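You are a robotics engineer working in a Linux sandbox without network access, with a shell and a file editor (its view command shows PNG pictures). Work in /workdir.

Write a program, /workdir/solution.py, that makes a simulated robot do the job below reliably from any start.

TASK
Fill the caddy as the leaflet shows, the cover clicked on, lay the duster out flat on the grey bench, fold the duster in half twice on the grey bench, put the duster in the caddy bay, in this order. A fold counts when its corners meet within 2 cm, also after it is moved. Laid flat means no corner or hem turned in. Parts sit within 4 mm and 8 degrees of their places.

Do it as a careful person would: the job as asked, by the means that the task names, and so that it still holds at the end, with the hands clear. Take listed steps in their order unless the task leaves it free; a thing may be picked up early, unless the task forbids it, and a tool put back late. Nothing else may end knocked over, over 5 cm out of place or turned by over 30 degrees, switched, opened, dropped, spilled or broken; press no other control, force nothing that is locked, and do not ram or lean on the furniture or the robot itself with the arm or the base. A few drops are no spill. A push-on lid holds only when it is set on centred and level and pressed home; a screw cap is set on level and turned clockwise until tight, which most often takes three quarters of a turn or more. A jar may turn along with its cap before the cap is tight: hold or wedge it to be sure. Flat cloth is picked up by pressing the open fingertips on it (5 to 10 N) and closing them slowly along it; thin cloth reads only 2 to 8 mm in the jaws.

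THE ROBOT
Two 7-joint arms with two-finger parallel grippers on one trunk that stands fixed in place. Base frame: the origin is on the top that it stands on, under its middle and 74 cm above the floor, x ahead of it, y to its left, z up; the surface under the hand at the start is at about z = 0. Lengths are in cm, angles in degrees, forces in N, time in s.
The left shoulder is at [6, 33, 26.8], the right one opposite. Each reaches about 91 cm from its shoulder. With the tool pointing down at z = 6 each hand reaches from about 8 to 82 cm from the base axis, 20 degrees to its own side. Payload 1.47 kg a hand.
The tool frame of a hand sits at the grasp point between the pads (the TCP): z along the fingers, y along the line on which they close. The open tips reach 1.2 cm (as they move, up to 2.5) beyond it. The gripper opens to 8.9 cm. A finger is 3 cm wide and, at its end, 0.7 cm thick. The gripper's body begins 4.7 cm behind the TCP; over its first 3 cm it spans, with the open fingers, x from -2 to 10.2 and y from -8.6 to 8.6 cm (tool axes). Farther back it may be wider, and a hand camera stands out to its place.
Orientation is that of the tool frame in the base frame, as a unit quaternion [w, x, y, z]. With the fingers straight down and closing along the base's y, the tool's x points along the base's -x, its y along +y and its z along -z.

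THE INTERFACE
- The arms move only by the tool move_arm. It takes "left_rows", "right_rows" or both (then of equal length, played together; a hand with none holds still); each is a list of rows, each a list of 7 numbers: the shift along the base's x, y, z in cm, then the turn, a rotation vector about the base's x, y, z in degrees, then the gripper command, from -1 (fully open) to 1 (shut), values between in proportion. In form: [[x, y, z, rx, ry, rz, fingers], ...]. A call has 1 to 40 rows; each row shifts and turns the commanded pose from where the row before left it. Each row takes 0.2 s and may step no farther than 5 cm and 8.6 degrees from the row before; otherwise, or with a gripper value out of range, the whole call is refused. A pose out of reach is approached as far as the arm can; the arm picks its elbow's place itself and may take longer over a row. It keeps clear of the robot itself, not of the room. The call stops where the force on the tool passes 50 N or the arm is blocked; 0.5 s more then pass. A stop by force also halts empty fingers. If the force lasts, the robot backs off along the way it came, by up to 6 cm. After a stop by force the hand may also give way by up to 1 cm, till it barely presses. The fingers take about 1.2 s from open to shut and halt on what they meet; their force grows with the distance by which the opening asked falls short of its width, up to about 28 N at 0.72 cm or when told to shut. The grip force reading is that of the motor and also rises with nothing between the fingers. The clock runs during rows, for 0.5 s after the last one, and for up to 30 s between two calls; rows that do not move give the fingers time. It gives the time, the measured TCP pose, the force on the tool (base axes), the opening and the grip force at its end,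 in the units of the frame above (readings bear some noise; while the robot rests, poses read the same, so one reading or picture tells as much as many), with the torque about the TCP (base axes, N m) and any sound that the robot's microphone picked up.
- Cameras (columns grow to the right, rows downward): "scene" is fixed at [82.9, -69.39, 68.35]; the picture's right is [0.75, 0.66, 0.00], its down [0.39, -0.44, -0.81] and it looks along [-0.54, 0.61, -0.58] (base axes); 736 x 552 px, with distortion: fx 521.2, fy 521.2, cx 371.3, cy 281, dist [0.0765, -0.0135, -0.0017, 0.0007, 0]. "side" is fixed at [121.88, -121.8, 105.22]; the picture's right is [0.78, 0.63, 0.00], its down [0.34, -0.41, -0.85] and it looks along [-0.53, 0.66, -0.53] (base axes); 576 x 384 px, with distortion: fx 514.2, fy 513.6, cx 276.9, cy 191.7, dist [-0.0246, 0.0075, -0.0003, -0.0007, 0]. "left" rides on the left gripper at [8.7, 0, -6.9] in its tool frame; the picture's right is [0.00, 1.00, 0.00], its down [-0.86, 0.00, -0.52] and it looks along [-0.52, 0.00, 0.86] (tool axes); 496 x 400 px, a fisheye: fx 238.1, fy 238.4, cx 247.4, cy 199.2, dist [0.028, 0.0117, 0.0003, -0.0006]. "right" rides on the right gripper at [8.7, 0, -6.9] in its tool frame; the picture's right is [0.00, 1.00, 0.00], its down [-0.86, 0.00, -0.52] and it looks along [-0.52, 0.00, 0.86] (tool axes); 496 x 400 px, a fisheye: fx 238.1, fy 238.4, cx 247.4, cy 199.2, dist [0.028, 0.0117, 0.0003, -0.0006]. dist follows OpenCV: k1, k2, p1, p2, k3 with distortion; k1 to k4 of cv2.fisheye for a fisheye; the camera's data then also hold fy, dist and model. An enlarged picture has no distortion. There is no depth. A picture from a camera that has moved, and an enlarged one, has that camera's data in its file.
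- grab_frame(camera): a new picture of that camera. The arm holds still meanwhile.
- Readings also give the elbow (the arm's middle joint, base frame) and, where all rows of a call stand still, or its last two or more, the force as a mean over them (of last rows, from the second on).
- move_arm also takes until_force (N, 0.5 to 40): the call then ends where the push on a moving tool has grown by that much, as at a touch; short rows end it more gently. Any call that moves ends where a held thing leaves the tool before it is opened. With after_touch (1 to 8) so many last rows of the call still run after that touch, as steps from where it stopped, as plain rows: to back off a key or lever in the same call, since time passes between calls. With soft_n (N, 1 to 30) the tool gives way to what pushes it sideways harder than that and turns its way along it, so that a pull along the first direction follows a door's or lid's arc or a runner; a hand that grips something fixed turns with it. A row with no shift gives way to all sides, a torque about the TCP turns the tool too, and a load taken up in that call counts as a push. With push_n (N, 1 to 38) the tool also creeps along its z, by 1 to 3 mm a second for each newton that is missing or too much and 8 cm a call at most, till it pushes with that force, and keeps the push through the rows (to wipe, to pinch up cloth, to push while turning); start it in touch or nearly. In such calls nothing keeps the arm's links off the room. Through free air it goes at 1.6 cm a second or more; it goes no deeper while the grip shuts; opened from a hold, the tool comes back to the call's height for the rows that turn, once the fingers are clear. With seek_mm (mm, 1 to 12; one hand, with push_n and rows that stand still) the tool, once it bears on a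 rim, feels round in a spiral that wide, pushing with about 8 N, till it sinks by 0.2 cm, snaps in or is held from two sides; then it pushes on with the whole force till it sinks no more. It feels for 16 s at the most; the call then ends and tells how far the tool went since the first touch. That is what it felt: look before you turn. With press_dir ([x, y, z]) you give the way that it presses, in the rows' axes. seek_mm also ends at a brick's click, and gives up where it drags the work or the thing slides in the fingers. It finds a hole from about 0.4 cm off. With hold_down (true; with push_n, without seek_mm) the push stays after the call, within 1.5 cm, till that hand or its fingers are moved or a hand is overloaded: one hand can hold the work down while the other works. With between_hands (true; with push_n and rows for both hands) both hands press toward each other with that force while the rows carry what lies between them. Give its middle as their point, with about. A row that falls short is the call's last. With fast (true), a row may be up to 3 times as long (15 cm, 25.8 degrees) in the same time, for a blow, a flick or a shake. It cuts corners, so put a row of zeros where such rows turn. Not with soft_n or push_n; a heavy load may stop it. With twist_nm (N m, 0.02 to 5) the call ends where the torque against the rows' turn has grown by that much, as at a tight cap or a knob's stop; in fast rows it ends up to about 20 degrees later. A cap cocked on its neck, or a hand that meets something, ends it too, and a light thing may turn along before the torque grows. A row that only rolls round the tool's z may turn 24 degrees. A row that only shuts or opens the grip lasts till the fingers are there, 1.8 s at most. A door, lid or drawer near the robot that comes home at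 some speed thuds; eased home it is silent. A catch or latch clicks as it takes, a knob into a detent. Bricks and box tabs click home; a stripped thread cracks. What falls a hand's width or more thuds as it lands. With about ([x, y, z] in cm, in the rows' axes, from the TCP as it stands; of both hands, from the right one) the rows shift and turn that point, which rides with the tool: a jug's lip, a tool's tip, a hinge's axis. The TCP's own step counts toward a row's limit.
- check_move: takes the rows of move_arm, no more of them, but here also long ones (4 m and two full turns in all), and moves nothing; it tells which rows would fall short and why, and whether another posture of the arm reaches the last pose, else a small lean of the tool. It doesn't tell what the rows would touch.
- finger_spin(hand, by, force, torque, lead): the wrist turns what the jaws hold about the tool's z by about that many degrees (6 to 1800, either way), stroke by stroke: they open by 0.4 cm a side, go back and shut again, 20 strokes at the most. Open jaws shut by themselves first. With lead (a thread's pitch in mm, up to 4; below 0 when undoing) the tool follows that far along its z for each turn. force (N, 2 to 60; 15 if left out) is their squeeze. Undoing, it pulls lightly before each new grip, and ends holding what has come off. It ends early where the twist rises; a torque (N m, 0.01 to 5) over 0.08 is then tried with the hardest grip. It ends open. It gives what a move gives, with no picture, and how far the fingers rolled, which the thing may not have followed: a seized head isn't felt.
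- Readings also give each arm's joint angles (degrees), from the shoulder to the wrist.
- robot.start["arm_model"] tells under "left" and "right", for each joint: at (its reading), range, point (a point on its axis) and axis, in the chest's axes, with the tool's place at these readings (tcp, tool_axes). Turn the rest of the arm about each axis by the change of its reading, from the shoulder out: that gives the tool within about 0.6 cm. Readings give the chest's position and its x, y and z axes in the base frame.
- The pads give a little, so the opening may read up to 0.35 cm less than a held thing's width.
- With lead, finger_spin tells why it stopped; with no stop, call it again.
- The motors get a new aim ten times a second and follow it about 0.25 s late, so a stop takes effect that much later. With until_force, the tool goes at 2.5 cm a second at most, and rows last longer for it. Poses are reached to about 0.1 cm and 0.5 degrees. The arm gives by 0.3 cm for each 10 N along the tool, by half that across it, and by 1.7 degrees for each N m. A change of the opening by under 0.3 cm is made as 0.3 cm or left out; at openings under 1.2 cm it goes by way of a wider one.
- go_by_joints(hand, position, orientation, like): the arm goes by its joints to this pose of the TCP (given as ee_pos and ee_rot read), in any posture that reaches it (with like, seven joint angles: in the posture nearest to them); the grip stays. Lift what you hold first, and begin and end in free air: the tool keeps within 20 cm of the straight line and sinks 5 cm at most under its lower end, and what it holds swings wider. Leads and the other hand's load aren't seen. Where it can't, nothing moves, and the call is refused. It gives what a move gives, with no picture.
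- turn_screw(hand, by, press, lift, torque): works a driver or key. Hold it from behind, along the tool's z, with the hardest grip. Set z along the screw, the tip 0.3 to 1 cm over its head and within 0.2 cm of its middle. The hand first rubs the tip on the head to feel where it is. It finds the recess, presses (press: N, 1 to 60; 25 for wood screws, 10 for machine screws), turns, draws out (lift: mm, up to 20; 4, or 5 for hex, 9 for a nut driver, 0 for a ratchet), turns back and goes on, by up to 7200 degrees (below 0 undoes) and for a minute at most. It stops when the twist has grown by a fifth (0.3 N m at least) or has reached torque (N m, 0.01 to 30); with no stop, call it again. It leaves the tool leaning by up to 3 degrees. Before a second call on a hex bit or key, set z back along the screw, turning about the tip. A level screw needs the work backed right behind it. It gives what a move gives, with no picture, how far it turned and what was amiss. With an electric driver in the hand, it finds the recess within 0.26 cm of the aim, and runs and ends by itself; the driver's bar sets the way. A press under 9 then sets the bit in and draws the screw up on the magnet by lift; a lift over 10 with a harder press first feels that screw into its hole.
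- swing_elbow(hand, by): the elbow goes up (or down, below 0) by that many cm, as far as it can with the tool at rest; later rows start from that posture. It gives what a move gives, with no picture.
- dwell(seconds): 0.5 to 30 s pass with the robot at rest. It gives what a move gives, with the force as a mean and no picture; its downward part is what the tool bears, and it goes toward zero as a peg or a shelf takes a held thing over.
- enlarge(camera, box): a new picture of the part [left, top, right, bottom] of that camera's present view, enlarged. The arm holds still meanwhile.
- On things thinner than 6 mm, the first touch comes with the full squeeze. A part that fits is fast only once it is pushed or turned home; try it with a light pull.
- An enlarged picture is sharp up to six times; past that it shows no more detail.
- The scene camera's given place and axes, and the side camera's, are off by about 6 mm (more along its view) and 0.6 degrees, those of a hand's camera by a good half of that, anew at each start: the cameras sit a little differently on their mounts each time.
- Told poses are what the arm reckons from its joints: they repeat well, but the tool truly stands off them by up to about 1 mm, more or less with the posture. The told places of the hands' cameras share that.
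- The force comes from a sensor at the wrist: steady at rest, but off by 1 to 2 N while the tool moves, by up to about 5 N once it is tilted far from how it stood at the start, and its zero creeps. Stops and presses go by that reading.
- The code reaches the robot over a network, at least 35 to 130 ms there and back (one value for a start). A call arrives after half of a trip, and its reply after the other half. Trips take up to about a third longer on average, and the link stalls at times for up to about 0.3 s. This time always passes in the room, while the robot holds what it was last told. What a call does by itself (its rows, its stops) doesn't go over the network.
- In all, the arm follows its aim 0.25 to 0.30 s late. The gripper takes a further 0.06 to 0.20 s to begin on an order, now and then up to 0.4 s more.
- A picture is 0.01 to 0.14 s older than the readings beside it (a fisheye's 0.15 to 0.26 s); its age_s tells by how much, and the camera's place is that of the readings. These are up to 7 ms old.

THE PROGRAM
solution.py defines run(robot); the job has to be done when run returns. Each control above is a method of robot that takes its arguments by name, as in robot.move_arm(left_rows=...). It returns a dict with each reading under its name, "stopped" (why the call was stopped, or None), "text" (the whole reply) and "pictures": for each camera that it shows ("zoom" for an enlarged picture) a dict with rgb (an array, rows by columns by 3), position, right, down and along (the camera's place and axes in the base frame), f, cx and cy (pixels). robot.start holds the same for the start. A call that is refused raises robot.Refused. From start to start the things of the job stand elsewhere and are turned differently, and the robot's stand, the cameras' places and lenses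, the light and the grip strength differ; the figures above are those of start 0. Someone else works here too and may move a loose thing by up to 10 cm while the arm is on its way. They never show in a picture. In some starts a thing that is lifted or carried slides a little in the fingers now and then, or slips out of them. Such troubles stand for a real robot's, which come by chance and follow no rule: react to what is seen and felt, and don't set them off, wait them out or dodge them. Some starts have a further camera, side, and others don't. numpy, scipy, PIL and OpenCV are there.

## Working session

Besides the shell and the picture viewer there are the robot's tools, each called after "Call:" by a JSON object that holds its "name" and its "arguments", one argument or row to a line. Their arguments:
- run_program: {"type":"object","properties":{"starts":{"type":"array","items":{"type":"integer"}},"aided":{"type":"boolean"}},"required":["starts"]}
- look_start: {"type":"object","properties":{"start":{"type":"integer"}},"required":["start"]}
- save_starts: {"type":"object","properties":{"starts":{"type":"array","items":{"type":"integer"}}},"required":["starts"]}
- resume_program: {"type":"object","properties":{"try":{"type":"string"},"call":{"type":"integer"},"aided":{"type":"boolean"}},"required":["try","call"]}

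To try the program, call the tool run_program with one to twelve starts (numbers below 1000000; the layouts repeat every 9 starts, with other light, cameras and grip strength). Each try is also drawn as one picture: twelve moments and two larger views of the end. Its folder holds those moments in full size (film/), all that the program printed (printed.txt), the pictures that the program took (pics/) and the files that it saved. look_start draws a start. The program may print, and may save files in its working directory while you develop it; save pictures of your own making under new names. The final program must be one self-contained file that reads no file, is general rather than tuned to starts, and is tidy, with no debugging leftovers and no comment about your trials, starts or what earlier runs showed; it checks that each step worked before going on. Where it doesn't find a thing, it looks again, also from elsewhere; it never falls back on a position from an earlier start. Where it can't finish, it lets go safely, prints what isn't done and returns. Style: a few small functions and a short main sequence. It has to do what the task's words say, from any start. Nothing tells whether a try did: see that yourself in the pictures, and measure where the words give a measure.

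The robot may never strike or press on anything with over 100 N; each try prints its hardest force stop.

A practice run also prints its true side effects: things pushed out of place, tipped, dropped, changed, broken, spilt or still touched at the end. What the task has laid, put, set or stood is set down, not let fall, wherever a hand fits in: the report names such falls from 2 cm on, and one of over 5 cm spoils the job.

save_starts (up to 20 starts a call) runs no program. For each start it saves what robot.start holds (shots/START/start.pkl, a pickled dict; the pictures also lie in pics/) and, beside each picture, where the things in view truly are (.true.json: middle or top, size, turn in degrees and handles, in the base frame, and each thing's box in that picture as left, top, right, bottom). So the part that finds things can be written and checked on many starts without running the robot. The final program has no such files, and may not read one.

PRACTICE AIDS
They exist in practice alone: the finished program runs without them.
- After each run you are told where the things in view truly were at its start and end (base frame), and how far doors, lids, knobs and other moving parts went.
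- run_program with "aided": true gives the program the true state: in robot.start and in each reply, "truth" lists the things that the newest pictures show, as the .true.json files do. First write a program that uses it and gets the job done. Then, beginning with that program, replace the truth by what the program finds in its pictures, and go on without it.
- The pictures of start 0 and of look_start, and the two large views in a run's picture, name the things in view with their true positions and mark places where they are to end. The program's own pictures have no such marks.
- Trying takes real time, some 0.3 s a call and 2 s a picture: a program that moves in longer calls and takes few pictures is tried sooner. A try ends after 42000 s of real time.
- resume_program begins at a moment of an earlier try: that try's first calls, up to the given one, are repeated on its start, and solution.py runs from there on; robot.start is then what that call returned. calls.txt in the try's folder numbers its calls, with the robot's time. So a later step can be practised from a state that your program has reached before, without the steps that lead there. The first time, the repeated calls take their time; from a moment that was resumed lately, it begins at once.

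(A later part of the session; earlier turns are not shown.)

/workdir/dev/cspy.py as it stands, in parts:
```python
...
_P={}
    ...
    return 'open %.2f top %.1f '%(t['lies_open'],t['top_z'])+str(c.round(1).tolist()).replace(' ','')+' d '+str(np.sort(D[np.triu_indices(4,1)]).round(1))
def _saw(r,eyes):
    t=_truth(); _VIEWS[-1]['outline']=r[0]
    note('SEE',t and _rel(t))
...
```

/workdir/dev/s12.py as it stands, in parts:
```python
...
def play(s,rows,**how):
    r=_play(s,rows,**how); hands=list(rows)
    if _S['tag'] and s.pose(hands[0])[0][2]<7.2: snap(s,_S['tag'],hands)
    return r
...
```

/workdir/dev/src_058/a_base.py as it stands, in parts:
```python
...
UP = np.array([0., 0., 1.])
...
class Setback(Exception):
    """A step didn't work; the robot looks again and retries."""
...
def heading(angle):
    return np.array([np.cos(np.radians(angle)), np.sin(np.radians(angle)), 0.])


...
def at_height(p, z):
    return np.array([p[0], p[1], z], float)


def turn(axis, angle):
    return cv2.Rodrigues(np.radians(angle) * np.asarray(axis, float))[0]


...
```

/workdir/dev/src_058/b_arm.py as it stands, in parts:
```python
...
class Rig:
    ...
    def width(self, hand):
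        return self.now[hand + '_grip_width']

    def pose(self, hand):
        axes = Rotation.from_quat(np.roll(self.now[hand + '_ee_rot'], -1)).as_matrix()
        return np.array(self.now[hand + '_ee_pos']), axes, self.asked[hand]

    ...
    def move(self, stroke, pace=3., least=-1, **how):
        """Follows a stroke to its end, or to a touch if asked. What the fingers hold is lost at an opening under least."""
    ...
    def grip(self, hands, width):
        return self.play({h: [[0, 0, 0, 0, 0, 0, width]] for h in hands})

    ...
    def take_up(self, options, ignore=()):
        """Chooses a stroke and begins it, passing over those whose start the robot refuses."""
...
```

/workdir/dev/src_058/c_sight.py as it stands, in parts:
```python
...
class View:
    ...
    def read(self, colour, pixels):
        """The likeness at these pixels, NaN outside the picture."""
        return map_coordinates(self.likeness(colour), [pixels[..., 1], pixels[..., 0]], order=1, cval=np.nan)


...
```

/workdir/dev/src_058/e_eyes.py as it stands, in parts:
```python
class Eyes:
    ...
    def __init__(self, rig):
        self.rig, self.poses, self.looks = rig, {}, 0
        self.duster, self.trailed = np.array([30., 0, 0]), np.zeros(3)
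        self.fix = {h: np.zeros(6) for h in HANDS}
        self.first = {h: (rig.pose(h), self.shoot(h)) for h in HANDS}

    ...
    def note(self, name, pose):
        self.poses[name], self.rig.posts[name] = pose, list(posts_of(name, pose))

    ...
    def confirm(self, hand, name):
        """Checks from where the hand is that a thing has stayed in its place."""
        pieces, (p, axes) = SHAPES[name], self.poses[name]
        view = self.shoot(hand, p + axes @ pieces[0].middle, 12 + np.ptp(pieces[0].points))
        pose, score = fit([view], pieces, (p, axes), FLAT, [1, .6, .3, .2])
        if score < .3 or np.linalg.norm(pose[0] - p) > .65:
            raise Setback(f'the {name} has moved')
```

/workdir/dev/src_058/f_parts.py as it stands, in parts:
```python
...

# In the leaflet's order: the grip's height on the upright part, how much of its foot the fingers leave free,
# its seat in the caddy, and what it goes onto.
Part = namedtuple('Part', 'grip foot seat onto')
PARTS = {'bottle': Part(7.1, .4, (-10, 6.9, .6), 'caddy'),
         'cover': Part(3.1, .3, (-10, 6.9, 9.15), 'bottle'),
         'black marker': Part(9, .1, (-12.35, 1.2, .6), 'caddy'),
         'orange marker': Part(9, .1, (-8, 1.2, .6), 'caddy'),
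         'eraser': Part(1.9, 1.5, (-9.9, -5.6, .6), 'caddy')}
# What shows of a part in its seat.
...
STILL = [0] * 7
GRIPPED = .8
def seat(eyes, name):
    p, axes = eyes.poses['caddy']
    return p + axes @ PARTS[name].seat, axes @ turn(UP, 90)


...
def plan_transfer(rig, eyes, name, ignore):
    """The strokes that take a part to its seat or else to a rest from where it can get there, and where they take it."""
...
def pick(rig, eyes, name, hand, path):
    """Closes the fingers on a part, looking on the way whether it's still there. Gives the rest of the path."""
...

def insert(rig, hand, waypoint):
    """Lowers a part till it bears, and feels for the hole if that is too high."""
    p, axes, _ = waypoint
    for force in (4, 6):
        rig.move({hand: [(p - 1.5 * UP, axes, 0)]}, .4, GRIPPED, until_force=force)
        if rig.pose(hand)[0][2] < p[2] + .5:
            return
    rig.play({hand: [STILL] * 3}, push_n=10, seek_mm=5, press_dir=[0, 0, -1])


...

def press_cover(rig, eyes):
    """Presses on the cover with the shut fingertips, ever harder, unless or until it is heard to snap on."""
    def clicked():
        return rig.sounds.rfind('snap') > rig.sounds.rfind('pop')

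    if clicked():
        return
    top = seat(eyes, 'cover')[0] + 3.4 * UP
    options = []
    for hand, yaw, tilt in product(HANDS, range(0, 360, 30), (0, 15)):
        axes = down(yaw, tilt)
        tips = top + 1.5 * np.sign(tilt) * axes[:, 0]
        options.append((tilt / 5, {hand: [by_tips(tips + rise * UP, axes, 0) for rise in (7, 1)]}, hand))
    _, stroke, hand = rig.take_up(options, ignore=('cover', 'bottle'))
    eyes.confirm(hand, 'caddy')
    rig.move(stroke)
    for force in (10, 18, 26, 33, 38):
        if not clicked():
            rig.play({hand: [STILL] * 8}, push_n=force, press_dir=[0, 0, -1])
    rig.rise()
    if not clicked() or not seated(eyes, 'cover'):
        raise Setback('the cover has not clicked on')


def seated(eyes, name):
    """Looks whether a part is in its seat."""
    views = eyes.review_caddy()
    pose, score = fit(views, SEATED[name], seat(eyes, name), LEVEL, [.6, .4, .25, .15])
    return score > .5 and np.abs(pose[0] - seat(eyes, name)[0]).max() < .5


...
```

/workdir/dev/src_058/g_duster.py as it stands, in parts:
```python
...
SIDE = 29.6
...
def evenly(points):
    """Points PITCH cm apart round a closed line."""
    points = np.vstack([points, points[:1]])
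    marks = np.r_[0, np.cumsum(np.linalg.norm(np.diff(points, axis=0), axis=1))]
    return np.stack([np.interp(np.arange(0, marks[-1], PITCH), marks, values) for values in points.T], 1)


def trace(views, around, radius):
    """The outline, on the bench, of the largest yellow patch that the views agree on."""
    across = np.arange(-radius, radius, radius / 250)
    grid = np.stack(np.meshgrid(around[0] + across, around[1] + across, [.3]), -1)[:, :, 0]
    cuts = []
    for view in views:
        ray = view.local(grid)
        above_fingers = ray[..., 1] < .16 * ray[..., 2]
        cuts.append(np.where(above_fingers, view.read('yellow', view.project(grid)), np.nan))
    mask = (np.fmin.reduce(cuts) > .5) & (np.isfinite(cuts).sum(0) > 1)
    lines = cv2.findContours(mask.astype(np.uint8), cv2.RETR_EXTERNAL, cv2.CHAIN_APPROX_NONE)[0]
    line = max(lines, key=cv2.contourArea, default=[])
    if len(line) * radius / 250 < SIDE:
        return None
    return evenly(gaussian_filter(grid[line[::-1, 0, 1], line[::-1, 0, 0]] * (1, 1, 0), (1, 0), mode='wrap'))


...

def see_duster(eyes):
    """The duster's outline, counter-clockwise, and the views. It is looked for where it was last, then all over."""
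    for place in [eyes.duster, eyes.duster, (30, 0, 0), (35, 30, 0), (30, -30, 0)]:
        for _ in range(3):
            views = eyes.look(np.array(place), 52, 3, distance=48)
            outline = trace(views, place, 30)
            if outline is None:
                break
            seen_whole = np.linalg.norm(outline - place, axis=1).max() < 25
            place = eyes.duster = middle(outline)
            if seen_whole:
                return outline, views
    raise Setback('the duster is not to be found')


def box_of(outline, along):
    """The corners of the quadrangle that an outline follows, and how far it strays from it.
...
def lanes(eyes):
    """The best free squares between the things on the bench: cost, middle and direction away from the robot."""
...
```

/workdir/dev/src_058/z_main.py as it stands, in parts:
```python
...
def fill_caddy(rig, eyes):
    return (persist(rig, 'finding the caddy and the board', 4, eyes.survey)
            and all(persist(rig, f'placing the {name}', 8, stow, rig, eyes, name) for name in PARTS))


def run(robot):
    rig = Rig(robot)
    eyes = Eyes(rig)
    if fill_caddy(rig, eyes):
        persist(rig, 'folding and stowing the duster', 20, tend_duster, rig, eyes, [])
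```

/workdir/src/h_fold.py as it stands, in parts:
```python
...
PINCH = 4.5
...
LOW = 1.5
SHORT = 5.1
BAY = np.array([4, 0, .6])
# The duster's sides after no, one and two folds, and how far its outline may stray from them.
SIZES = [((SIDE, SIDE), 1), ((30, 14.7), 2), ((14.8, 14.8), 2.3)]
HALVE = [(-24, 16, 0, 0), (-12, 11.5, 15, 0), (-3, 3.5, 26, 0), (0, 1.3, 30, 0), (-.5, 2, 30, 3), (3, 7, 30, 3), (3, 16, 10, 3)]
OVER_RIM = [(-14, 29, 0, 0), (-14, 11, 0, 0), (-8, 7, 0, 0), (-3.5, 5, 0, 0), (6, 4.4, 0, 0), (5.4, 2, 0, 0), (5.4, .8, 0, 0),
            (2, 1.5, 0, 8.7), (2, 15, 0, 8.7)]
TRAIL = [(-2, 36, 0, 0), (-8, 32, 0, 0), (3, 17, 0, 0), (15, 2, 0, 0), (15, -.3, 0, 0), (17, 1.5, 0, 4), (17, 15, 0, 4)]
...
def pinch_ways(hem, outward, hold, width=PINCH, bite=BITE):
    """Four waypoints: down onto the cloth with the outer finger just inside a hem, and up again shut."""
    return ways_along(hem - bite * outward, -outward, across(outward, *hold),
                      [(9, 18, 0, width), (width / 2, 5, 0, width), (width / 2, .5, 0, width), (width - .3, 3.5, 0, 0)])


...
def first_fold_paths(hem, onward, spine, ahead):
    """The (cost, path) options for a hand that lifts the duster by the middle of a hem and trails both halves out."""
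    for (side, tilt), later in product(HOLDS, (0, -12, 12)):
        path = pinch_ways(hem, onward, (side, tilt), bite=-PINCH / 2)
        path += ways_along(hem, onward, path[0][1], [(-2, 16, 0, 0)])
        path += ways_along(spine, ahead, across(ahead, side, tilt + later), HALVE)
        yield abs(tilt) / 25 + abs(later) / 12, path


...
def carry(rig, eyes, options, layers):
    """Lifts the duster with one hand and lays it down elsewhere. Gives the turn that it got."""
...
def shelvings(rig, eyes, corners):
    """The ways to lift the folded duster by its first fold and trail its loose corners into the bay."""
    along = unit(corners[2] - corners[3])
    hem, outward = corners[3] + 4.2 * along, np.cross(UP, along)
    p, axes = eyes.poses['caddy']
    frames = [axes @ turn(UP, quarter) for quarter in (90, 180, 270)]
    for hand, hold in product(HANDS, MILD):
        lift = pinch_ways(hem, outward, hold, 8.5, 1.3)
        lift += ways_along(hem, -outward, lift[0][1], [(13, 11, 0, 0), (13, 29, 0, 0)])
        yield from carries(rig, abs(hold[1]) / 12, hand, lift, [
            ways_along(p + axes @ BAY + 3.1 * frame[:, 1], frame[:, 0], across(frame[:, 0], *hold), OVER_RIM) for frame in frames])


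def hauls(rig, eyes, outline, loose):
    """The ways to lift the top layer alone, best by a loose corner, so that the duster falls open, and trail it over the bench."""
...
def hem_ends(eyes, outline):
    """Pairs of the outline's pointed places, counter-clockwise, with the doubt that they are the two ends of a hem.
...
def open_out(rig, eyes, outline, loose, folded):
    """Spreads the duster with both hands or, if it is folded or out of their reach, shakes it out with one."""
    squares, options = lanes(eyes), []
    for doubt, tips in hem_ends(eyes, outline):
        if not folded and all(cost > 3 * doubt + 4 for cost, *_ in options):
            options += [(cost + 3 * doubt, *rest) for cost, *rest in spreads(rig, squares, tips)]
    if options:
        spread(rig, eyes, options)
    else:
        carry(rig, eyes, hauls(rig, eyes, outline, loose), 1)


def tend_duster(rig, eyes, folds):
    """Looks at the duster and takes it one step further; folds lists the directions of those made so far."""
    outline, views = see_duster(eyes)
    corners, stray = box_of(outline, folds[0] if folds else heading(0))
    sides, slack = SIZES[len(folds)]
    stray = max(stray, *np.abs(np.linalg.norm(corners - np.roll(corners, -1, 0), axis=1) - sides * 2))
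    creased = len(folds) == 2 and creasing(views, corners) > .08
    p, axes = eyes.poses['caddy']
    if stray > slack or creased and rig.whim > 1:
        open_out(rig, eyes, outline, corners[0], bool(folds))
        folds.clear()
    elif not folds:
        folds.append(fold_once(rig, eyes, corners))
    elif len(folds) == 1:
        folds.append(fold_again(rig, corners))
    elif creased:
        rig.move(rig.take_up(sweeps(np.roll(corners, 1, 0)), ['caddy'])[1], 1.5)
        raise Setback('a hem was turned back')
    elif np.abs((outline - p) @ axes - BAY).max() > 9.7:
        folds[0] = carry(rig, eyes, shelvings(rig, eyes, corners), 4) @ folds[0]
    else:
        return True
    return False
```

View /tmp/m.png

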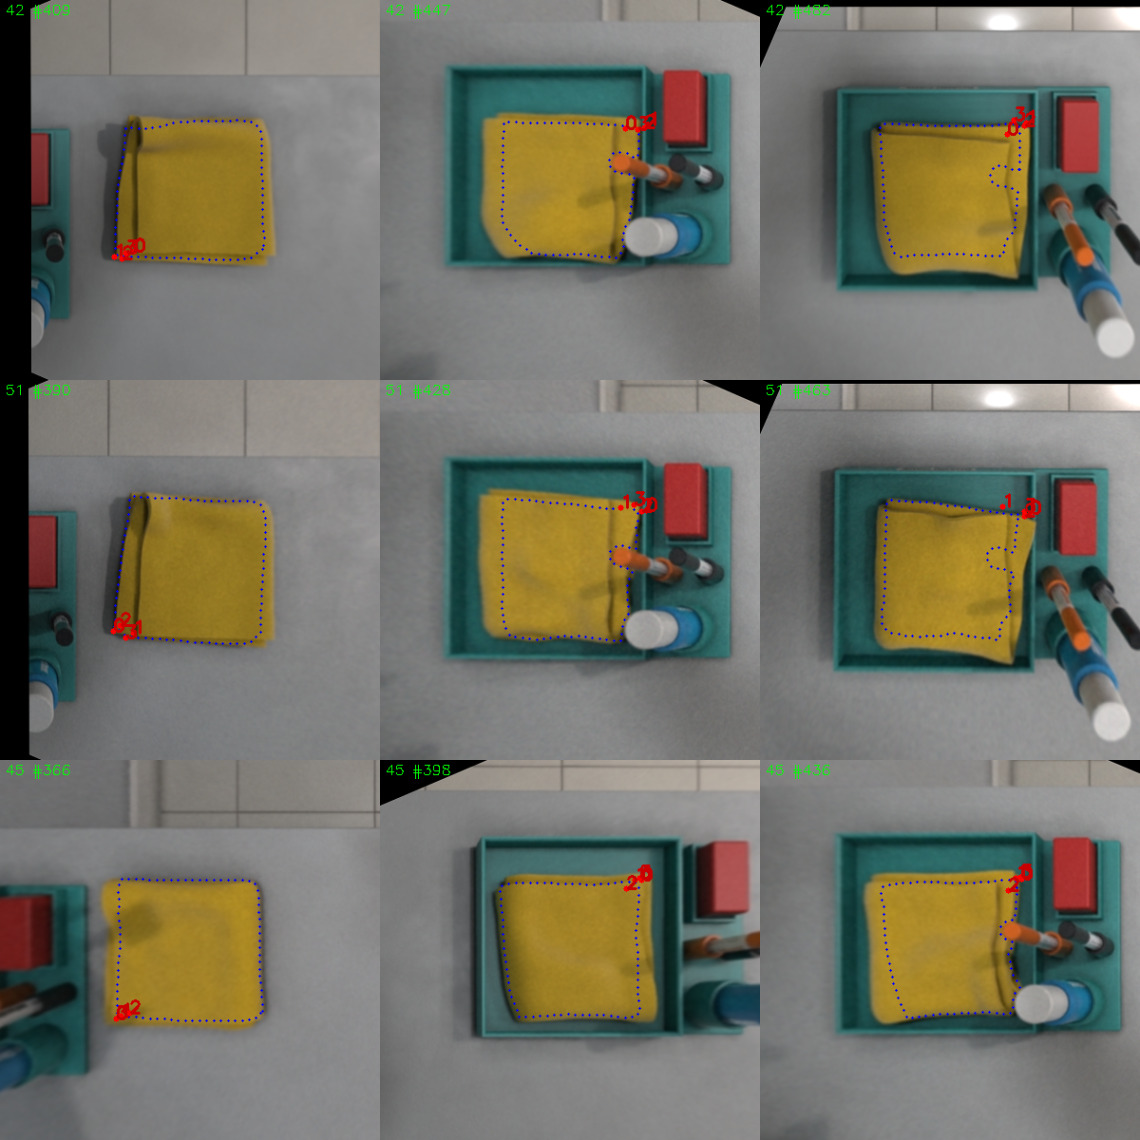

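```bash
cd /workdir && cp -r src dev/src_059 && python3 - <<'E'
import re
def sub(f,a,b):
    s=open(f).read(); assert s.count(a)==1,(f,a,s.count(a)); open(f,'w').write(s.replace(a,b))
h='src/h_fold.py'
sub(h,"SHORT = 5.1\n","SHORT = 5.1\nSKEW = 18\n")
sub(h,"path = pinch_ways(hem, onward, (side, tilt), bite=-PINCH / 2)","path = pinch_ways(hem, turn(UP, SKEW) @ onward, (side, tilt), bite=-PINCH / 2)")
sub(h,"(-3.5, 5, 0, 0), (6, 4.4, 0, 0), (5.4, 2, 0, 0), (5.4, .8, 0, 0),\n            (2, 1.5, 0, 8.7), (2, 15, 0, 8.7)]","(-3.5, 5, 0, 0), (5.1, 4.4, 0, 0), (4.5, 2, 0, 0), (4.5, .8, 0, 0),\n            (1.1, 1.5, 0, 8.7), (1.1, 15, 0, 8.7)]")
sub(h,"corners[3] + 4.2 * along","corners[3] + INSET * along")
sub(h,"3.1 * frame[:, 1]","(6.4 - INSET) * frame[:, 1]")
sub(h,"SKEW = 18\n","SKEW = 18\nINSET = 4.2\n")
sub(h,"""    corners, stray = box_of(outline, folds[0] if folds else heading(0))
""","""    if len(folds) == 2:
        outline = evenly(outline[ConvexHull(outline[:, :2]).vertices])
    corners, stray = box_of(outline, folds[0] if folds else heading(0))
""")
sub(h,"outline, views = see_duster(eyes)","outline, views = see_duster(eyes, 1.8 if len(folds) == 2 else .3)")
sub(h,'''    """Spreads the duster with both hands or, if it is folded or out of their reach, shakes it out with one."""
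    squares, options = lanes(eyes), []
    for doubt, tips in hem_ends(eyes, outline):
        if not folded and all(''','''    """Spreads the duster with both hands. If it is folded, stays doubled or is out of their reach, one shakes it out."""
    squares, options, areas = lanes(eyes), [], eyes.areas
    areas.append(cv2.contourArea(outline[:, :2].astype(np.float32)) / SIDE ** 2)
    doubled = folded or len(areas) > 3 and max(areas[-3:]) < min(max(areas[:-3]) + .08, .7)
    for doubt, tips in hem_ends(eyes, outline):
        if not doubled and all(''')
sub(h,"""    else:
        carry(rig, eyes, hauls(rig, eyes, outline, loose), 1)""","""    else:
        areas.clear()
        carry(rig, eyes, hauls(rig, eyes, outline, loose), 1)""")
g='src/g_duster.py'
sub(g,'def trace(views, around, radius):\n    """The outline, on the bench, of the largest yellow patch that the views agree on."""','def trace(views, around, radius, level):\n    """The outline, seen from above, of the largest yellow patch that the views agree on at a level."""')
sub(g,"across, [.3])","across, [level])")
sub(g,"def see_duster(eyes):","def see_duster(eyes, level):")
sub(g,"trace(views, place, 30)","trace(views, place, 30, level)")
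sub('src/e_eyes.py',"self.duster, self.trailed = np.array([30., 0, 0]), np.zeros(3)","self.duster, self.trailed, self.areas = np.array([30., 0, 0]), np.zeros(3), []")
sub('src/e_eyes.py',"> .65:","> .65 + .15 * self.rig.whim:")
f='src/f_parts.py'
sub(f,'''# In the leaflet's order: the grip's height on the upright part, how much of its foot the fingers leave free,
# its seat in the caddy, and what it goes onto.
Part = namedtuple('Part', 'grip foot seat onto')
PARTS = {'bottle': Part(7.1, .4, (-10, 6.9, .6), 'caddy'),
         'cover': Part(3.1, .3, (-10, 6.9, 9.15), 'bottle'),
         'black marker': Part(9, .1, (-12.35, 1.2, .6), 'caddy'),
         'orange marker': Part(9, .1, (-8, 1.2, .6), 'caddy'),
         'eraser': Part(1.9, 1.5, (-9.9, -5.6, .6), 'caddy')}''','''# In the leaflet's order: the grip's height on the upright part, how much of its foot the fingers leave free,
# its seat in the caddy, how deep that is, what it goes onto, and the score from which it counts as seen there.
Part = namedtuple('Part', 'grip foot seat deep onto seen')
PARTS = {'bottle': Part(7.1, .4, (-10, 6.9, .6), 3.3, 'caddy', .5),
         'cover': Part(3.1, .3, (-10, 6.9, 9.15), 1.3, 'bottle', .6),
         'black marker': Part(9, .1, (-12.35, 1.2, .6), 3.3, 'caddy', .5),
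         'orange marker': Part(9, .1, (-8, 1.2, .6), 3.3, 'caddy', .55),
         'eraser': Part(1.9, 1.5, (-9.9, -5.6, .6), 1, 'caddy', .63)}''')
sub(f,"return score > .5 and","return score > PARTS[name].seen and")
s=open(f).read()
a=s.index('def insert'); b=s.index('def press_cover')
s=s[:a]+'''def lower(rig, hand, waypoint):
    """Lowers a part till it bears. Tells whether that is at the waypoint."""
    p, axes, _ = waypoint
    for force in (4, 6):
        rig.move({hand: [(p - 1.5 * UP, axes, 0)]}, .4, GRIPPED, until_force=force)
        if rig.pose(hand)[0][2] < p[2] + .5:
            return True
    return False


def insert(rig, name, hand, waypoint):
    """Lowers a part into its seat. Where it bears on the rim it feels for the hole, at need also from either side."""
    p, axes, _ = waypoint
    for aside in np.outer((0, .45, -.45), np.cross(axes[:, 1], UP)):
        rig.move({hand: [(p + aside + (PARTS[name].deep + 2) * UP, axes, 0)]}, 1.5, GRIPPED)
        if not lower(rig, hand, (p + aside, axes, 0)):
            rig.play({hand: [STILL] * 3}, push_n=10, seek_mm=5, press_dir=[0, 0, -1])
        if rig.pose(hand)[0][2] < p[2] + .6 * PARTS[name].deep:
            return
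    raise Setback(f'the {name} does not go in')


def transfer(rig, eyes, name):
    """Takes a part to its seat; if it can't get there, it is put back."""
    ignore = name, 'caddy', PARTS[name].onto
    options, rest = plan_transfer(rig, eyes, name, ignore)
    _, stroke, hand = rig.take_up(options, ignore)
    grasp, lifted, high, over, placed, _ = pick(rig, eyes, name, hand, stroke[hand])
    rig.move({hand: [lifted, high, over]}, least=GRIPPED)
    rig.sounds = ''
    try:
        if rest:
            lower(rig, hand, placed)
        else:
            if over[1][2, 2] < -.8:
                eyes.confirm(hand, 'caddy')
            insert(rig, name, hand, placed)
    except Setback:
        if rig.width(hand) > GRIPPED:
            rig.move({hand: [over, high, lifted]}, least=GRIPPED)
            lower(rig, hand, grasp)
        raise
    rig.grip([hand], stroke[hand][-1][2])
    rig.move({hand: stroke[hand][-1:]})
    eyes.note(name, rest or seat(eyes, name))
    if rest:
        raise Setback(f'the {name} needs another grip')


'''+s[b:]
open(f,'w').write(s)
sub('src/z_main.py',"f'placing the {name}', 8","f'placing the {name}', 12")
sub('src/z_main.py',"duster', 20","duster', 36")
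E
cat > dev/s13.py <<'E'

# ---- study: skewed pinch in fold 1, carry inset
_S=dict(tag=None,carries=0,next=None); _P['names']=('VAR',); VAR=''
def _hash(): return int(abs(_RIG[0].robot.start['pictures']['scene']['position'][0])*100)
_tend=tend_duster
def tend_duster(rig,eyes,folds):
    global SKEW,INSET,VAR
    _S['n']=_S.get('n',0)+1
    if _S['n']>12: return True
    SKEW=(10,18,26)[_hash()%3]; INSET=(4.2,3)[_hash()//3%2]; VAR='s%d'%SKEW if len(folds)==0 else 'i%.1f'%INSET if len(folds)==2 else ''
    return _tend(rig,eyes,folds)
E
sed -i 's/def _saw(r,eyes):/def _saw(r,*a):/; s/lambda r,eyes:_ev(.see./lambda r,*a:_ev("see"/' dev/cspy.py; grep -n '"see"' dev/cspy.py; ./build.sh && cat dev/dry9.py | head -40
```

```text
29:_wrap(globals(),'see_duster',lambda r,*a:_ev("see",outline=r[0],truth=_truth()))
import os; os.makedirs('/tmp/w',exist_ok=True); os.chdir('/tmp/w')
exec(open('/workdir/dev/mock.py').read())
for f in ('spy','cspy','s12'): exec(open('/workdir/dev/%s.py'%f).read())
print=builtins.print
_RIG.clear(); rig,eyes,T=filled(0); eyes.trailed=np.zeros(3)
st=rig.robot.start
class M(Mock):
    def grab_frame(s,camera): return dict(s.now,pictures=st['pictures'],text='')
    def enlarge(s,camera,box): print('box',camera,box) if min(box)<0 else 0; return dict(s.now,pictures={'zoom':st['pictures'][camera]},text='')
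rig.robot=_Robot(M(st)); poses=eyes.poses; eyes=Eyes(rig); eyes.poses=poses
L=lanes(eyes); c,p,a=L[0]
print(fold_once(rig,eyes,square(p,a,29.6,29.6)))
rig.robot._r.hold=.9; print(fold_again(rig,square(p+7*a,a,15,30)))
rig.robot._r.hold=2
C=square(p+7*a-7.4*np.cross(UP,a),a,14.8,14.8)
for k in range(3): carry(rig,eyes,shelvings(rig,eyes,C),4)
open_out(rig,eyes,evenly(C),C[0],True)
C=square(p,a,29.6,29.6); open_out(rig,eyes,evenly(C),C[0],False)
print(len(_SN),[s[0] for s in _SN if s[2]=='scene'])
```

```bash
cd /workdir && python3 - <<'E'
def sub(f,a,b):
    s=open(f).read(); assert s.count(a)==1,(f,a,s.count(a)); open(f,'w').write(s.replace(a,b))
f='src/f_parts.py'
sub(f,"""        rig.move({hand: [(p + aside + (PARTS[name].deep + 2) * UP, axes, 0)]}, 1.5, GRIPPED)
""","""        rig.move({hand: [(at_height(p + aside, rig.pose(hand)[0][2]), axes, 0)]}, least=GRIPPED)
""")
sub(f,"""            return
    raise Setback(f'the {name} does not go in')""","""            return
        rig.play({hand: [[0, 0, 1.5, 0, 0, 0, 0]]})
    raise Setback(f'the {name} does not go in')""")
sub(f,"""    rig.move({hand: [lifted, high, over]}, least=GRIPPED)
    rig.sounds = ''
    try:
""","""    try:
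        rig.move({hand: [lifted, high, over]}, least=GRIPPED)
        rig.sounds = ''
""")
sub(f,"""            rig.move({hand: [over, high, lifted]}, least=GRIPPED)
""","""            p, axes, _ = rig.pose(hand)
            rig.move({hand: [(at_height(p, high[0][2]), axes, 0), high, lifted]}, least=GRIPPED)
""")
E
./build.sh && sed -i "s/'s12'/'s13'/" dev/dry9.py && timeout 500 python3 dev/dry9.py 2>&1 | tail -8; ./build.sh dev/spy.py dev/cspy.py dev/s13.py
```

```text
[-1.  0. -0.]
[-0. -1.  0.]
0 []
```

Call:
{"name": "run_program", "arguments": {
  "starts": [153,154,155,156,157,158,159,160,161,162,163,164],
  "aided": true
}}

```text
start 153: the program ran to its end; ended at 818 s after 369 calls; force stops 0; side effects: none; picture: runs/060_start153/film.png
truly, at the start (base frame, cm): pump bottle middle [33.5, -36.5, 6.6], turned 111.0 degrees; slim black marker middle [29.2, -25.3, 6.9], turned 111.0 degrees; slim orange marker middle [31.2, -30.4, 6.9], turned 111.0 degrees; red eraser middle [39.7, -24.6, 2.5], turned 111.0 degrees; pump cover middle [43.2, -33.9, 2.6], turned 111.0 degrees; duster middle [27.4, 2.8, 2.0], its own corners [[36.1, 7.5, 0.3], [35.7, -2.5, 0.4], [17.6, -3.1, 0.3], [26.1, 14.9, 0.6]], 29% lying open; grey bench top [12.6, -2.0, 0.0], turned -90.0 degrees; caddy bay top [37.6, 39.0, 0.6], turned 90.0 degrees; small parts board middle [36.4, -30.1, 1.9], turned 111.0 degrees; cleaning caddy middle [37.6, 35.0, 2.0], turned 90.0 degrees
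truly, at the end (base frame, cm): pump bottle middle [30.6, 24.9, 6.3], turned 116.0 degrees; slim black marker middle [36.1, 22.6, 6.2], turned 114.0 degrees; slim orange marker middle [36.2, 26.9, 6.2], turned 103.0 degrees; red eraser middle [42.9, 24.8, 2.2], turned 180.0 degrees; pump cover middle [30.6, 24.9, 10.8], turned 106.0 degrees; duster middle [37.2, 39.6, 1.9], its own corners [[45.0, 32.6, 1.2], [43.0, 33.2, 0.9], [45.0, 33.9, 2.6], [44.6, 32.5, 1.8]], 26% lying open; grey bench top [12.6, -2.0, 0.0], turned -90.0 degrees; caddy bay top [37.6, 38.9, 0.6], turned 89.0 degrees; cleaning caddy middle [37.5, 34.9, 2.0], turned 89.0 degrees; board eraser middle [68.0, 64.6, 25.9], turned 0.0 degrees

start 154: the program ran to its end; ended at 1416 s after 615 calls; force stops 0; side effects: none; picture: runs/060_start154/film.png
truly, at the start (base frame, cm): pump bottle middle [30.6, -30.1, 6.6], turned 98.0 degrees; slim black marker middle [28.9, -18.2, 6.9], turned 98.0 degrees; slim orange marker middle [29.7, -23.7, 6.9], turned 98.0 degrees; red eraser middle [39.3, -19.8, 2.5], turned 98.0 degrees; pump cover middle [40.6, -29.8, 2.6], turned 98.0 degrees; duster middle [27.4, 2.8, 2.0], its own corners [[36.1, 7.5, 0.3], [35.7, -2.5, 0.4], [17.6, -3.1, 0.3], [26.1, 14.9, 0.6]], 29% lying open; grey bench top [12.6, -2.0, 0.0], turned -90.0 degrees; caddy bay top [37.6, 39.0, 0.6], turned 90.0 degrees; cleaning caddy middle [37.6, 35.0, 2.0], turned 90.0 degrees; small parts board middle [34.8, -24.5, 1.9], turned 98.0 degrees
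truly, at the end (base frame, cm): pump bottle middle [31.2, 24.5, 6.3], turned 100.0 degrees; slim black marker middle [36.7, 22.1, 6.2], turned 99.0 degrees; slim orange marker middle [36.8, 26.3, 6.2], turned 83.0 degrees; red eraser middle [43.6, 24.1, 2.2], turned 178.0 degrees; pump cover middle [31.2, 24.5, 10.8], turned 89.0 degrees; duster middle [37.8, 39.6, 2.0], its own corners [[45.2, 34.5, 2.8], [45.4, 32.9, 1.7], [46.7, 33.4, 1.0], [45.0, 34.2, 0.9]], 26% lying open; grey bench top [12.6, -2.0, 0.0], turned -90.0 degrees; caddy bay top [38.4, 38.3, 0.6], turned 88.0 degrees; cleaning caddy middle [38.3, 34.3, 2.0], turned 88.0 degrees
Setback (placing the eraser): the eraser is not in the fingers

start 155: the program ran to its end; ended at 872 s after 391 calls; force stops 0; side effects: none; picture: runs/060_start155/film.png
truly, at the start (base frame, cm): pump bottle middle [6.8, -17.0, 6.6], turned 52.0 degrees; slim black marker middle [14.2, -7.5, 6.9], turned 52.0 degrees; slim orange marker middle [10.8, -11.9, 6.9], turned 52.0 degrees; red eraser middle [20.2, -16.1, 2.5], turned 52.0 degrees; pump cover middle [14.0, -23.9, 2.6], turned 52.0 degrees; duster middle [28.4, 10.9, 2.0], its own corners [[37.9, 8.1, 0.3], [30.5, 1.3, 0.4], [17.4, 13.6, 0.3], [36.1, 20.4, 0.6]], 29% lying open; grey bench top [14.6, 18.0, 0.0], turned -135.0 degrees; caddy bay top [61.2, 29.3, 0.6], turned 45.0 degrees; cleaning caddy middle [58.4, 26.5, 2.0], turned 45.0 degrees; small parts board middle [13.8, -16.1, 1.9], turned 52.0 degrees
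truly, at the end (base frame, cm): pump bottle middle [46.5, 24.3, 6.3], turned 46.0 degrees; slim black marker middle [48.7, 18.7, 6.2], turned 100.0 degrees; slim orange marker middle [51.9, 21.7, 6.2], turned 66.0 degrees; red eraser middle [55.3, 15.5, 2.2], turned -45.0 degrees; pump cover middle [46.5, 24.3, 10.8], turned 65.0 degrees; duster middle [60.3, 28.7, 1.8], its own corners [[60.6, 38.3, 0.9], [58.9, 37.4, 3.1], [60.5, 38.6, 2.5], [60.3, 38.7, 1.8]], 25% lying open; grey bench top [14.6, 18.0, 0.0], turned -135.0 degrees; caddy bay top [61.2, 29.3, 0.6], turned 45.0 degrees; board eraser middle [100.8, 25.9, 25.9], turned -45.0 degrees; cleaning caddy middle [58.4, 26.5, 2.0], turned 45.0 degrees

start 156: the program ran to its end; ended at 1543 s after 595 calls; force stops 0; side effects: none; picture: runs/060_start156/film.png
truly, at the start (base frame, cm): pump bottle middle [8.9, -11.6, 6.6], turned 19.0 degrees; slim black marker middle [20.2, -7.6, 6.9], turned 19.0 degrees; slim orange marker middle [15.0, -9.4, 6.9], turned 19.0 degrees; red eraser middle [20.7, -18.1, 2.5], turned 19.0 degrees; pump cover middle [11.2, -21.4, 2.6], turned 19.0 degrees; duster middle [28.4, 10.9, 2.0], its own corners [[37.9, 8.1, 0.3], [30.5, 1.3, 0.4], [17.4, 13.6, 0.3], [36.1, 20.4, 0.6]], 29% lying open; grey bench top [14.6, 18.0, 0.0], turned -135.0 degrees; caddy bay top [61.2, 29.3, 0.6], turned 45.0 degrees; cleaning caddy middle [58.4, 26.5, 2.0], turned 45.0 degrees; small parts board middle [15.2, -14.7, 1.9], turned 19.0 degrees
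truly, at the end (base frame, cm): pump bottle middle [47.5, 22.6, 6.3], turned 7.0 degrees; slim black marker middle [49.8, 17.0, 6.2], turned 79.0 degrees; slim orange marker middle [52.8, 20.1, 6.2], turned 30.0 degrees; red eraser middle [56.3, 13.9, 2.2], turned -45.0 degrees; pump cover middle [47.5, 22.6, 10.8], turned -12.0 degrees; duster middle [24.5, 16.2, 0.3], its own corners [[24.9, 36.9, 0.4], [3.9, 16.6, 0.3], [24.0, -4.2, 1.2], [45.3, 16.3, 0.3]], 99% lying open; grey bench top [14.6, 18.0, 0.0], turned -135.0 degrees; caddy bay top [62.1, 27.8, 0.6], turned 45.0 degrees
Setback (placing the cover): the cover has moved
Setback (placing the eraser): the eraser does not go in
Setback (placing the eraser): the eraser is not in its seat
Setback (folding and stowing the duster): the pinch missed the cloth
Setback (folding and stowing the duster): no safe way for the arms
Setback (folding and stowing the duster): no safe way for the arms
Setback (folding and stowing the duster): no safe way for the arms

start 157: the program ran to its end; ended at 808 s after 370 calls; force stops 0; side effects: none; picture: runs/060_start157/film.png
truly, at the start (base frame, cm): pump bottle middle [30.5, -35.4, 6.6], turned 86.0 degrees; slim black marker middle [31.3, -23.5, 6.9], turned 86.0 degrees; slim orange marker middle [30.9, -28.9, 6.9], turned 86.0 degrees; red eraser middle [41.1, -27.1, 2.5], turned 86.0 degrees; pump cover middle [40.4, -37.1, 2.6], turned 86.0 degrees; duster middle [27.4, 2.8, 2.0], its own corners [[36.1, 7.5, 0.3], [35.7, -2.5, 0.4], [17.6, -3.1, 0.3], [26.1, 14.9, 0.6]], 29% lying open; grey bench top [12.6, -2.0, 0.0], turned -90.0 degrees; caddy bay top [37.6, 39.0, 0.6], turned 90.0 degrees; small parts board middle [35.8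, -30.8, 1.9], turned 86.0 degrees; cleaning caddy middle [37.6, 35.0, 2.0], turned 90.0 degrees
truly, at the end (base frame, cm): pump bottle middle [30.5, 24.9, 6.3], turned 124.0 degrees; slim black marker middle [36.1, 22.6, 6.2], turned 102.0 degrees; slim orange marker middle [36.1, 26.9, 6.2], turned 95.0 degrees; red eraser middle [42.8, 24.9, 2.2], turned -1.0 degrees; pump cover middle [30.5, 24.9, 10.8], turned 91.0 degrees; duster middle [37.6, 39.3, 2.0], its own corners [[45.5, 32.0, 1.1], [43.5, 32.6, 0.9], [44.5, 33.2, 2.8], [44.1, 32.1, 2.0]], 26% lying open; grey bench top [12.6, -2.0, 0.0], turned -90.0 degrees; caddy bay top [37.4, 38.9, 0.6], turned 89.0 degrees; cleaning caddy middle [37.4, 34.9, 2.0], turned 89.0 degrees; board eraser middle [68.0, 64.6, 25.9], turned 0.0 degrees

start 158: the program ran to its end; ended at 928 s after 413 calls; force stops 0; side effects: none; picture: runs/060_start158/film.png
truly, at the start (base frame, cm): pump bottle middle [32.1, -33.4, 6.6], turned 84.0 degrees; slim black marker middle [33.4, -21.5, 6.9], turned 84.0 degrees; slim orange marker middle [32.8, -26.9, 6.9], turned 84.0 degrees; red eraser middle [43.0, -25.5, 2.5], turned 84.0 degrees; pump cover middle [41.9, -35.4, 2.6], turned 84.0 degrees; duster middle [27.4, 2.8, 2.0], its own corners [[36.1, 7.5, 0.3], [35.7, -2.5, 0.4], [17.6, -3.1, 0.3], [26.1, 14.9, 0.6]], 29% lying open; grey bench top [12.6, -2.0, 0.0], turned -90.0 degrees; caddy bay top [37.6, 39.0, 0.6], turned 90.0 degrees; small parts board middle [37.6, -29.0, 1.9], turned 84.0 degrees; cleaning caddy middle [37.6, 35.0, 2.0], turned 90.0 degrees
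truly, at the end (base frame, cm): pump bottle middle [31.0, 24.3, 6.3], turned 71.0 degrees; slim black marker middle [36.6, 22.0, 6.2], turned 104.0 degrees; slim orange marker middle [36.7, 26.3, 6.2], turned 74.0 degrees; red eraser middle [43.5, 24.3, 2.2], turned 0.0 degrees; pump cover middle [31.0, 24.3, 10.8], turned 78.0 degrees; duster middle [37.9, 38.6, 2.0], its own corners [[44.4, 32.9, 3.5], [44.8, 31.1, 2.3], [44.6, 30.8, 1.6], [41.3, 34.5, 0.9]], 26% lying open; grey bench top [12.6, -2.0, 0.0], turned -90.0 degrees; caddy bay top [38.0, 38.3, 0.6], turned 90.0 degrees; cleaning caddy middle [37.9, 34.3, 2.0], turned 90.0 degrees

start 159: the program ran to its end; ended at 868 s after 399 calls; force stops 0; side effects: none; picture: runs/060_start159/film.png
truly, at the start (base frame, cm): pump bottle middle [31.4, -32.9, 6.6], turned 83.0 degrees; slim black marker middle [32.9, -21.0, 6.9], turned 83.0 degrees; slim orange marker middle [32.2, -26.5, 6.9], turned 83.0 degrees; red eraser middle [42.5, -25.3, 2.5], turned 83.0 degrees; pump cover middle [41.2, -35.2, 2.6], turned 83.0 degrees; duster middle [27.4, 2.8, 2.0], its own corners [[36.1, 7.5, 0.3], [35.7, -2.5, 0.4], [17.6, -3.1, 0.3], [26.1, 14.9, 0.6]], 29% lying open; grey bench top [12.6, -2.0, 0.0], turned -90.0 degrees; caddy bay top [37.6, 39.0, 0.6], turned 90.0 degrees; small parts board middle [37.0, -28.6, 1.9], turned 83.0 degrees; cleaning caddy middle [37.6, 35.0, 2.0], turned 90.0 degrees
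truly, at the end (base frame, cm): pump bottle middle [30.8, 24.8, 6.3], turned 123.0 degrees; slim black marker middle [36.3, 22.5, 6.2], turned 101.0 degrees; slim orange marker middle [36.3, 26.8, 6.2], turned 72.0 degrees; red eraser middle [43.0, 24.9, 2.2], turned 0.0 degrees; pump cover middle [30.8, 24.8, 10.8], turned 89.0 degrees; duster middle [37.5, 39.3, 1.9], its own corners [[42.7, 32.1, 0.9], [43.8, 32.7, 3.2], [43.5, 31.1, 2.2], [43.4, 31.5, 1.6]], 25% lying open; grey bench top [12.6, -2.0, 0.0], turned -90.0 degrees; caddy bay top [37.6, 38.8, 0.6], turned 90.0 degrees; cleaning caddy middle [37.6, 34.8, 2.0], turned 90.0 degrees
Setback (folding and stowing the duster): a hem was turned back

start 160: the program ran to its end; ended at 1083 s after 485 calls; force stops 0; side effects: none; picture: runs/060_start160/film.png
truly, at the start (base frame, cm): pump bottle middle [32.2, -34.4, 6.6], turned 109.0 degrees; slim black marker middle [28.4, -23.0, 6.9], turned 109.0 degrees; slim orange marker middle [30.2, -28.2, 6.9], turned 109.0 degrees; red eraser middle [38.8, -22.7, 2.5], turned 109.0 degrees; pump cover middle [42.0, -32.2, 2.6], turned 109.0 degrees; duster middle [27.4, 2.8, 2.0], its own corners [[36.1, 7.5, 0.3], [35.7, -2.5, 0.4], [17.6, -3.1, 0.3], [26.1, 14.9, 0.6]], 29% lying open; grey bench top [12.6, -2.0, 0.0], turned -90.0 degrees; caddy bay top [37.6, 39.0, 0.6], turned 90.0 degrees; small parts board middle [35.4, -28.1, 1.9], turned 109.0 degrees; cleaning caddy middle [37.6, 35.0, 2.0], turned 90.0 degrees
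truly, at the end (base frame, cm): pump bottle middle [31.3, 24.4, 6.3], turned 100.0 degrees; slim black marker middle [36.9, 22.1, 6.2], turned 100.0 degrees; slim orange marker middle [36.9, 26.4, 6.2], turned 112.0 degrees; red eraser middle [43.7, 24.3, 2.2], turned -1.0 degrees; pump cover middle [31.3, 24.4, 10.8], turned 89.0 degrees; duster middle [38.4, 39.3, 1.8], its own corners [[45.2, 33.3, 2.7], [45.0, 31.7, 2.0], [45.9, 31.9, 1.4], [45.4, 32.6, 0.9]], 27% lying open; grey bench top [12.6, -2.0, 0.0], turned -90.0 degrees; caddy bay top [38.3, 38.4, 0.6], turned 89.0 degrees; cleaning caddy middle [38.2, 34.4, 2.0], turned 89.0 degrees; board eraser middle [68.0, 64.6, 25.9], turned 0.0 degrees
Setback (placing the cover): the cover has moved
Setback (placing the eraser): it slipped out of the fingers

start 161: the program ran to its end; ended at 836 s after 392 calls; force stops 0; side effects: none; picture: runs/060_start161/film.png
truly, at the start (base frame, cm): pump bottle middle [30.0, -21.3, 6.6], turned 84.0 degrees; slim black marker middle [31.3, -9.4, 6.9], turned 84.0 degrees; slim orange marker middle [30.7, -14.8, 6.9], turned 84.0 degrees; red eraser middle [40.9, -13.5, 2.5], turned 84.0 degrees; pump cover middle [39.8, -23.4, 2.6], turned 84.0 degrees; duster middle [27.4, 12.8, 2.0], its own corners [[36.1, 17.5, 0.3], [35.7, 7.5, 0.4], [17.7, 6.9, 0.3], [26.1, 24.9, 0.6]], 29% lying open; grey bench top [12.6, 8.0, 0.0], turned -90.0 degrees; caddy bay top [37.6, 49.0, 0.6], turned 90.0 degrees; small parts board middle [35.5, -16.9, 1.9], turned 84.0 degrees; cleaning caddy middle [37.6, 45.0, 2.0], turned 90.0 degrees
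truly, at the end (base frame, cm): pump bottle middle [30.6, 34.5, 6.3], turned 70.0 degrees; slim black marker middle [36.2, 32.1, 6.2], turned 9.0 degrees; slim orange marker middle [36.2, 36.3, 6.2], turned 87.0 degrees; red eraser middle [43.0, 34.3, 2.2], turned 179.0 degrees; pump cover middle [30.6, 34.5, 10.8], turned 74.0 degrees; duster middle [37.2, 49.4, 1.9], its own corners [[43.5, 43.0, 0.9], [44.1, 43.3, 3.2], [44.6, 42.7, 2.2], [44.1, 41.7, 1.6]], 26% lying open; grey bench top [12.6, 8.0, 0.0], turned -90.0 degrees; caddy bay top [37.6, 48.4, 0.6], turned 89.0 degrees; cleaning caddy middle [37.6, 44.4, 2.0], turned 89.0 degrees
Setback (placing the eraser): the eraser is not in the fingers

start 162: the program ran to its end; ended at 1534 s after 640 calls; force stops 0; side effects: none; picture: runs/060_start162/film.png
truly, at the start (base frame, cm): pump bottle middle [33.5, -36.5, 6.6], turned 111.0 degrees; slim black marker middle [29.2, -25.3, 6.9], turned 111.0 degrees; slim orange marker middle [31.2, -30.4, 6.9], turned 111.0 degrees; red eraser middle [39.7, -24.6, 2.5], turned 111.0 degrees; pump cover middle [43.2, -33.9, 2.6], turned 111.0 degrees; duster middle [27.4, 2.8, 2.0], its own corners [[36.1, 7.5, 0.3], [35.7, -2.5, 0.4], [17.6, -3.1, 0.3], [26.1, 14.9, 0.6]], 29% lying open; grey bench top [12.6, -2.0, 0.0], turned -90.0 degrees; caddy bay top [37.6, 39.0, 0.6], turned 90.0 degrees; small parts board middle [36.4, -30.1, 1.9], turned 111.0 degrees; cleaning caddy middle [37.6, 35.0, 2.0], turned 90.0 degrees
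truly, at the end (base frame, cm): pump bottle middle [30.5, 25.1, 6.3], turned 109.0 degrees; slim black marker middle [36.0, 22.7, 6.2], turned 106.0 degrees; slim orange marker middle [36.1, 27.0, 6.2], turned 94.0 degrees; red eraser middle [42.8, 24.9, 2.2], turned 180.0 degrees; pump cover middle [30.5, 25.1, 10.8], turned 117.0 degrees; duster middle [31.2, -0.4, 0.5], its own corners [[15.2, -12.0, 0.3], [43.2, -16.7, 0.3], [47.3, 12.6, 0.3], [17.9, 14.7, 0.3]], 93% lying open; grey bench top [12.6, -2.0, 0.0], turned -90.0 degrees; caddy bay top [37.4, 39.0, 0.6], turned 89.0 degrees; small parts board middle [36.4, -30.1, 1.9], turned 111.0 degrees; cleaning caddy middle [37.4, 35.0, 2.0], turned 89.0 degrees; caddy leaflet middle [-15.2, -26.8, 13.3], turned 85.0 degrees

start 163: the program ran to its end; ended at 788 s after 371 calls; force stops 0; side effects: none; picture: runs/060_start163/film.png
truly, at the start (base frame, cm): pump bottle middle [30.6, -30.1, 6.6], turned 98.0 degrees; slim black marker middle [28.9, -18.2, 6.9], turned 98.0 degrees; slim orange marker middle [29.7, -23.7, 6.9], turned 98.0 degrees; red eraser middle [39.3, -19.8, 2.5], turned 98.0 degrees; pump cover middle [40.6, -29.8, 2.6], turned 98.0 degrees; duster middle [27.4, 2.8, 2.0], its own corners [[36.1, 7.5, 0.3], [35.7, -2.5, 0.4], [17.6, -3.1, 0.3], [26.1, 14.9, 0.6]], 29% lying open; grey bench top [12.6, -2.0, 0.0], turned -90.0 degrees; caddy bay top [37.6, 39.0, 0.6], turned 90.0 degrees; small parts board middle [34.8, -24.5, 1.9], turned 98.0 degrees; cleaning caddy middle [37.6, 35.0, 2.0], turned 90.0 degrees
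truly, at the end (base frame, cm): pump bottle middle [30.8, 25.1, 6.3], turned 96.0 degrees; slim black marker middle [36.4, 22.8, 6.2], turned 110.0 degrees; slim orange marker middle [36.4, 27.1, 6.2], turned 110.0 degrees; red eraser middle [43.1, 25.1, 2.2], turned 0.0 degrees; pump cover middle [30.8, 25.1, 10.8], turned 99.0 degrees; duster middle [37.7, 39.4, 1.8], its own corners [[44.5, 30.6, 0.9], [41.9, 31.9, 0.9], [44.5, 33.8, 2.5], [43.9, 31.8, 1.8]], 27% lying open; grey bench top [12.6, -2.0, 0.0], turned -90.0 degrees; caddy bay top [37.6, 39.1, 0.6], turned 90.0 degrees; cleaning caddy middle [37.6, 35.1, 2.0], turned 90.0 degrees; board eraser middle [68.0, 64.6, 25.9], turned 0.0 degrees

start 164: the program ran to its end; ended at 780 s after 360 calls; force stops 0; side effects: none; picture: runs/060_start164/film.png
truly, at the start (base frame, cm): pump bottle middle [6.8, -17.0, 6.6], turned 52.0 degrees; slim black marker middle [14.2, -7.5, 6.9], turned 52.0 degrees; slim orange marker middle [10.8, -11.9, 6.9], turned 52.0 degrees; red eraser middle [20.2, -16.1, 2.5], turned 52.0 degrees; pump cover middle [14.0, -23.9, 2.6], turned 52.0 degrees; duster middle [28.5, 10.9, 2.0], its own corners [[37.9, 8.1, 0.3], [30.5, 1.3, 0.4], [17.4, 13.6, 0.3], [36.1, 20.4, 0.6]], 29% lying open; grey bench top [14.6, 18.0, 0.0], turned -135.0 degrees; caddy bay top [61.2, 29.3, 0.6], turned 45.0 degrees; cleaning caddy middle [58.4, 26.4, 2.0], turned 45.0 degrees; small parts board middle [13.8, -16.1, 1.9], turned 52.0 degrees
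truly, at the end (base frame, cm): pump bottle middle [46.3, 24.2, 6.3], turned 70.0 degrees; slim black marker middle [48.7, 18.6, 6.2], turned 93.0 degrees; slim orange marker middle [51.7, 21.6, 6.2], turned 55.0 degrees; red eraser middle [55.1, 15.4, 2.2], turned -45.0 degrees; pump cover middle [46.3, 24.2, 10.8], turned 53.0 degrees; duster middle [60.7, 28.5, 1.8], its own corners [[60.6, 38.3, 0.9], [60.0, 37.1, 3.3], [61.5, 38.3, 2.1], [60.5, 38.8, 1.9]], 25% lying open; grey bench top [14.6, 18.0, 0.0], turned -135.0 degrees; caddy bay top [61.1, 29.2, 0.6], turned 45.0 degrees; board eraser middle [100.8, 25.9, 25.9], turned -45.0 degrees; cleaning caddy middle [58.2, 26.4, 2.0], turned 45.0 degrees
```

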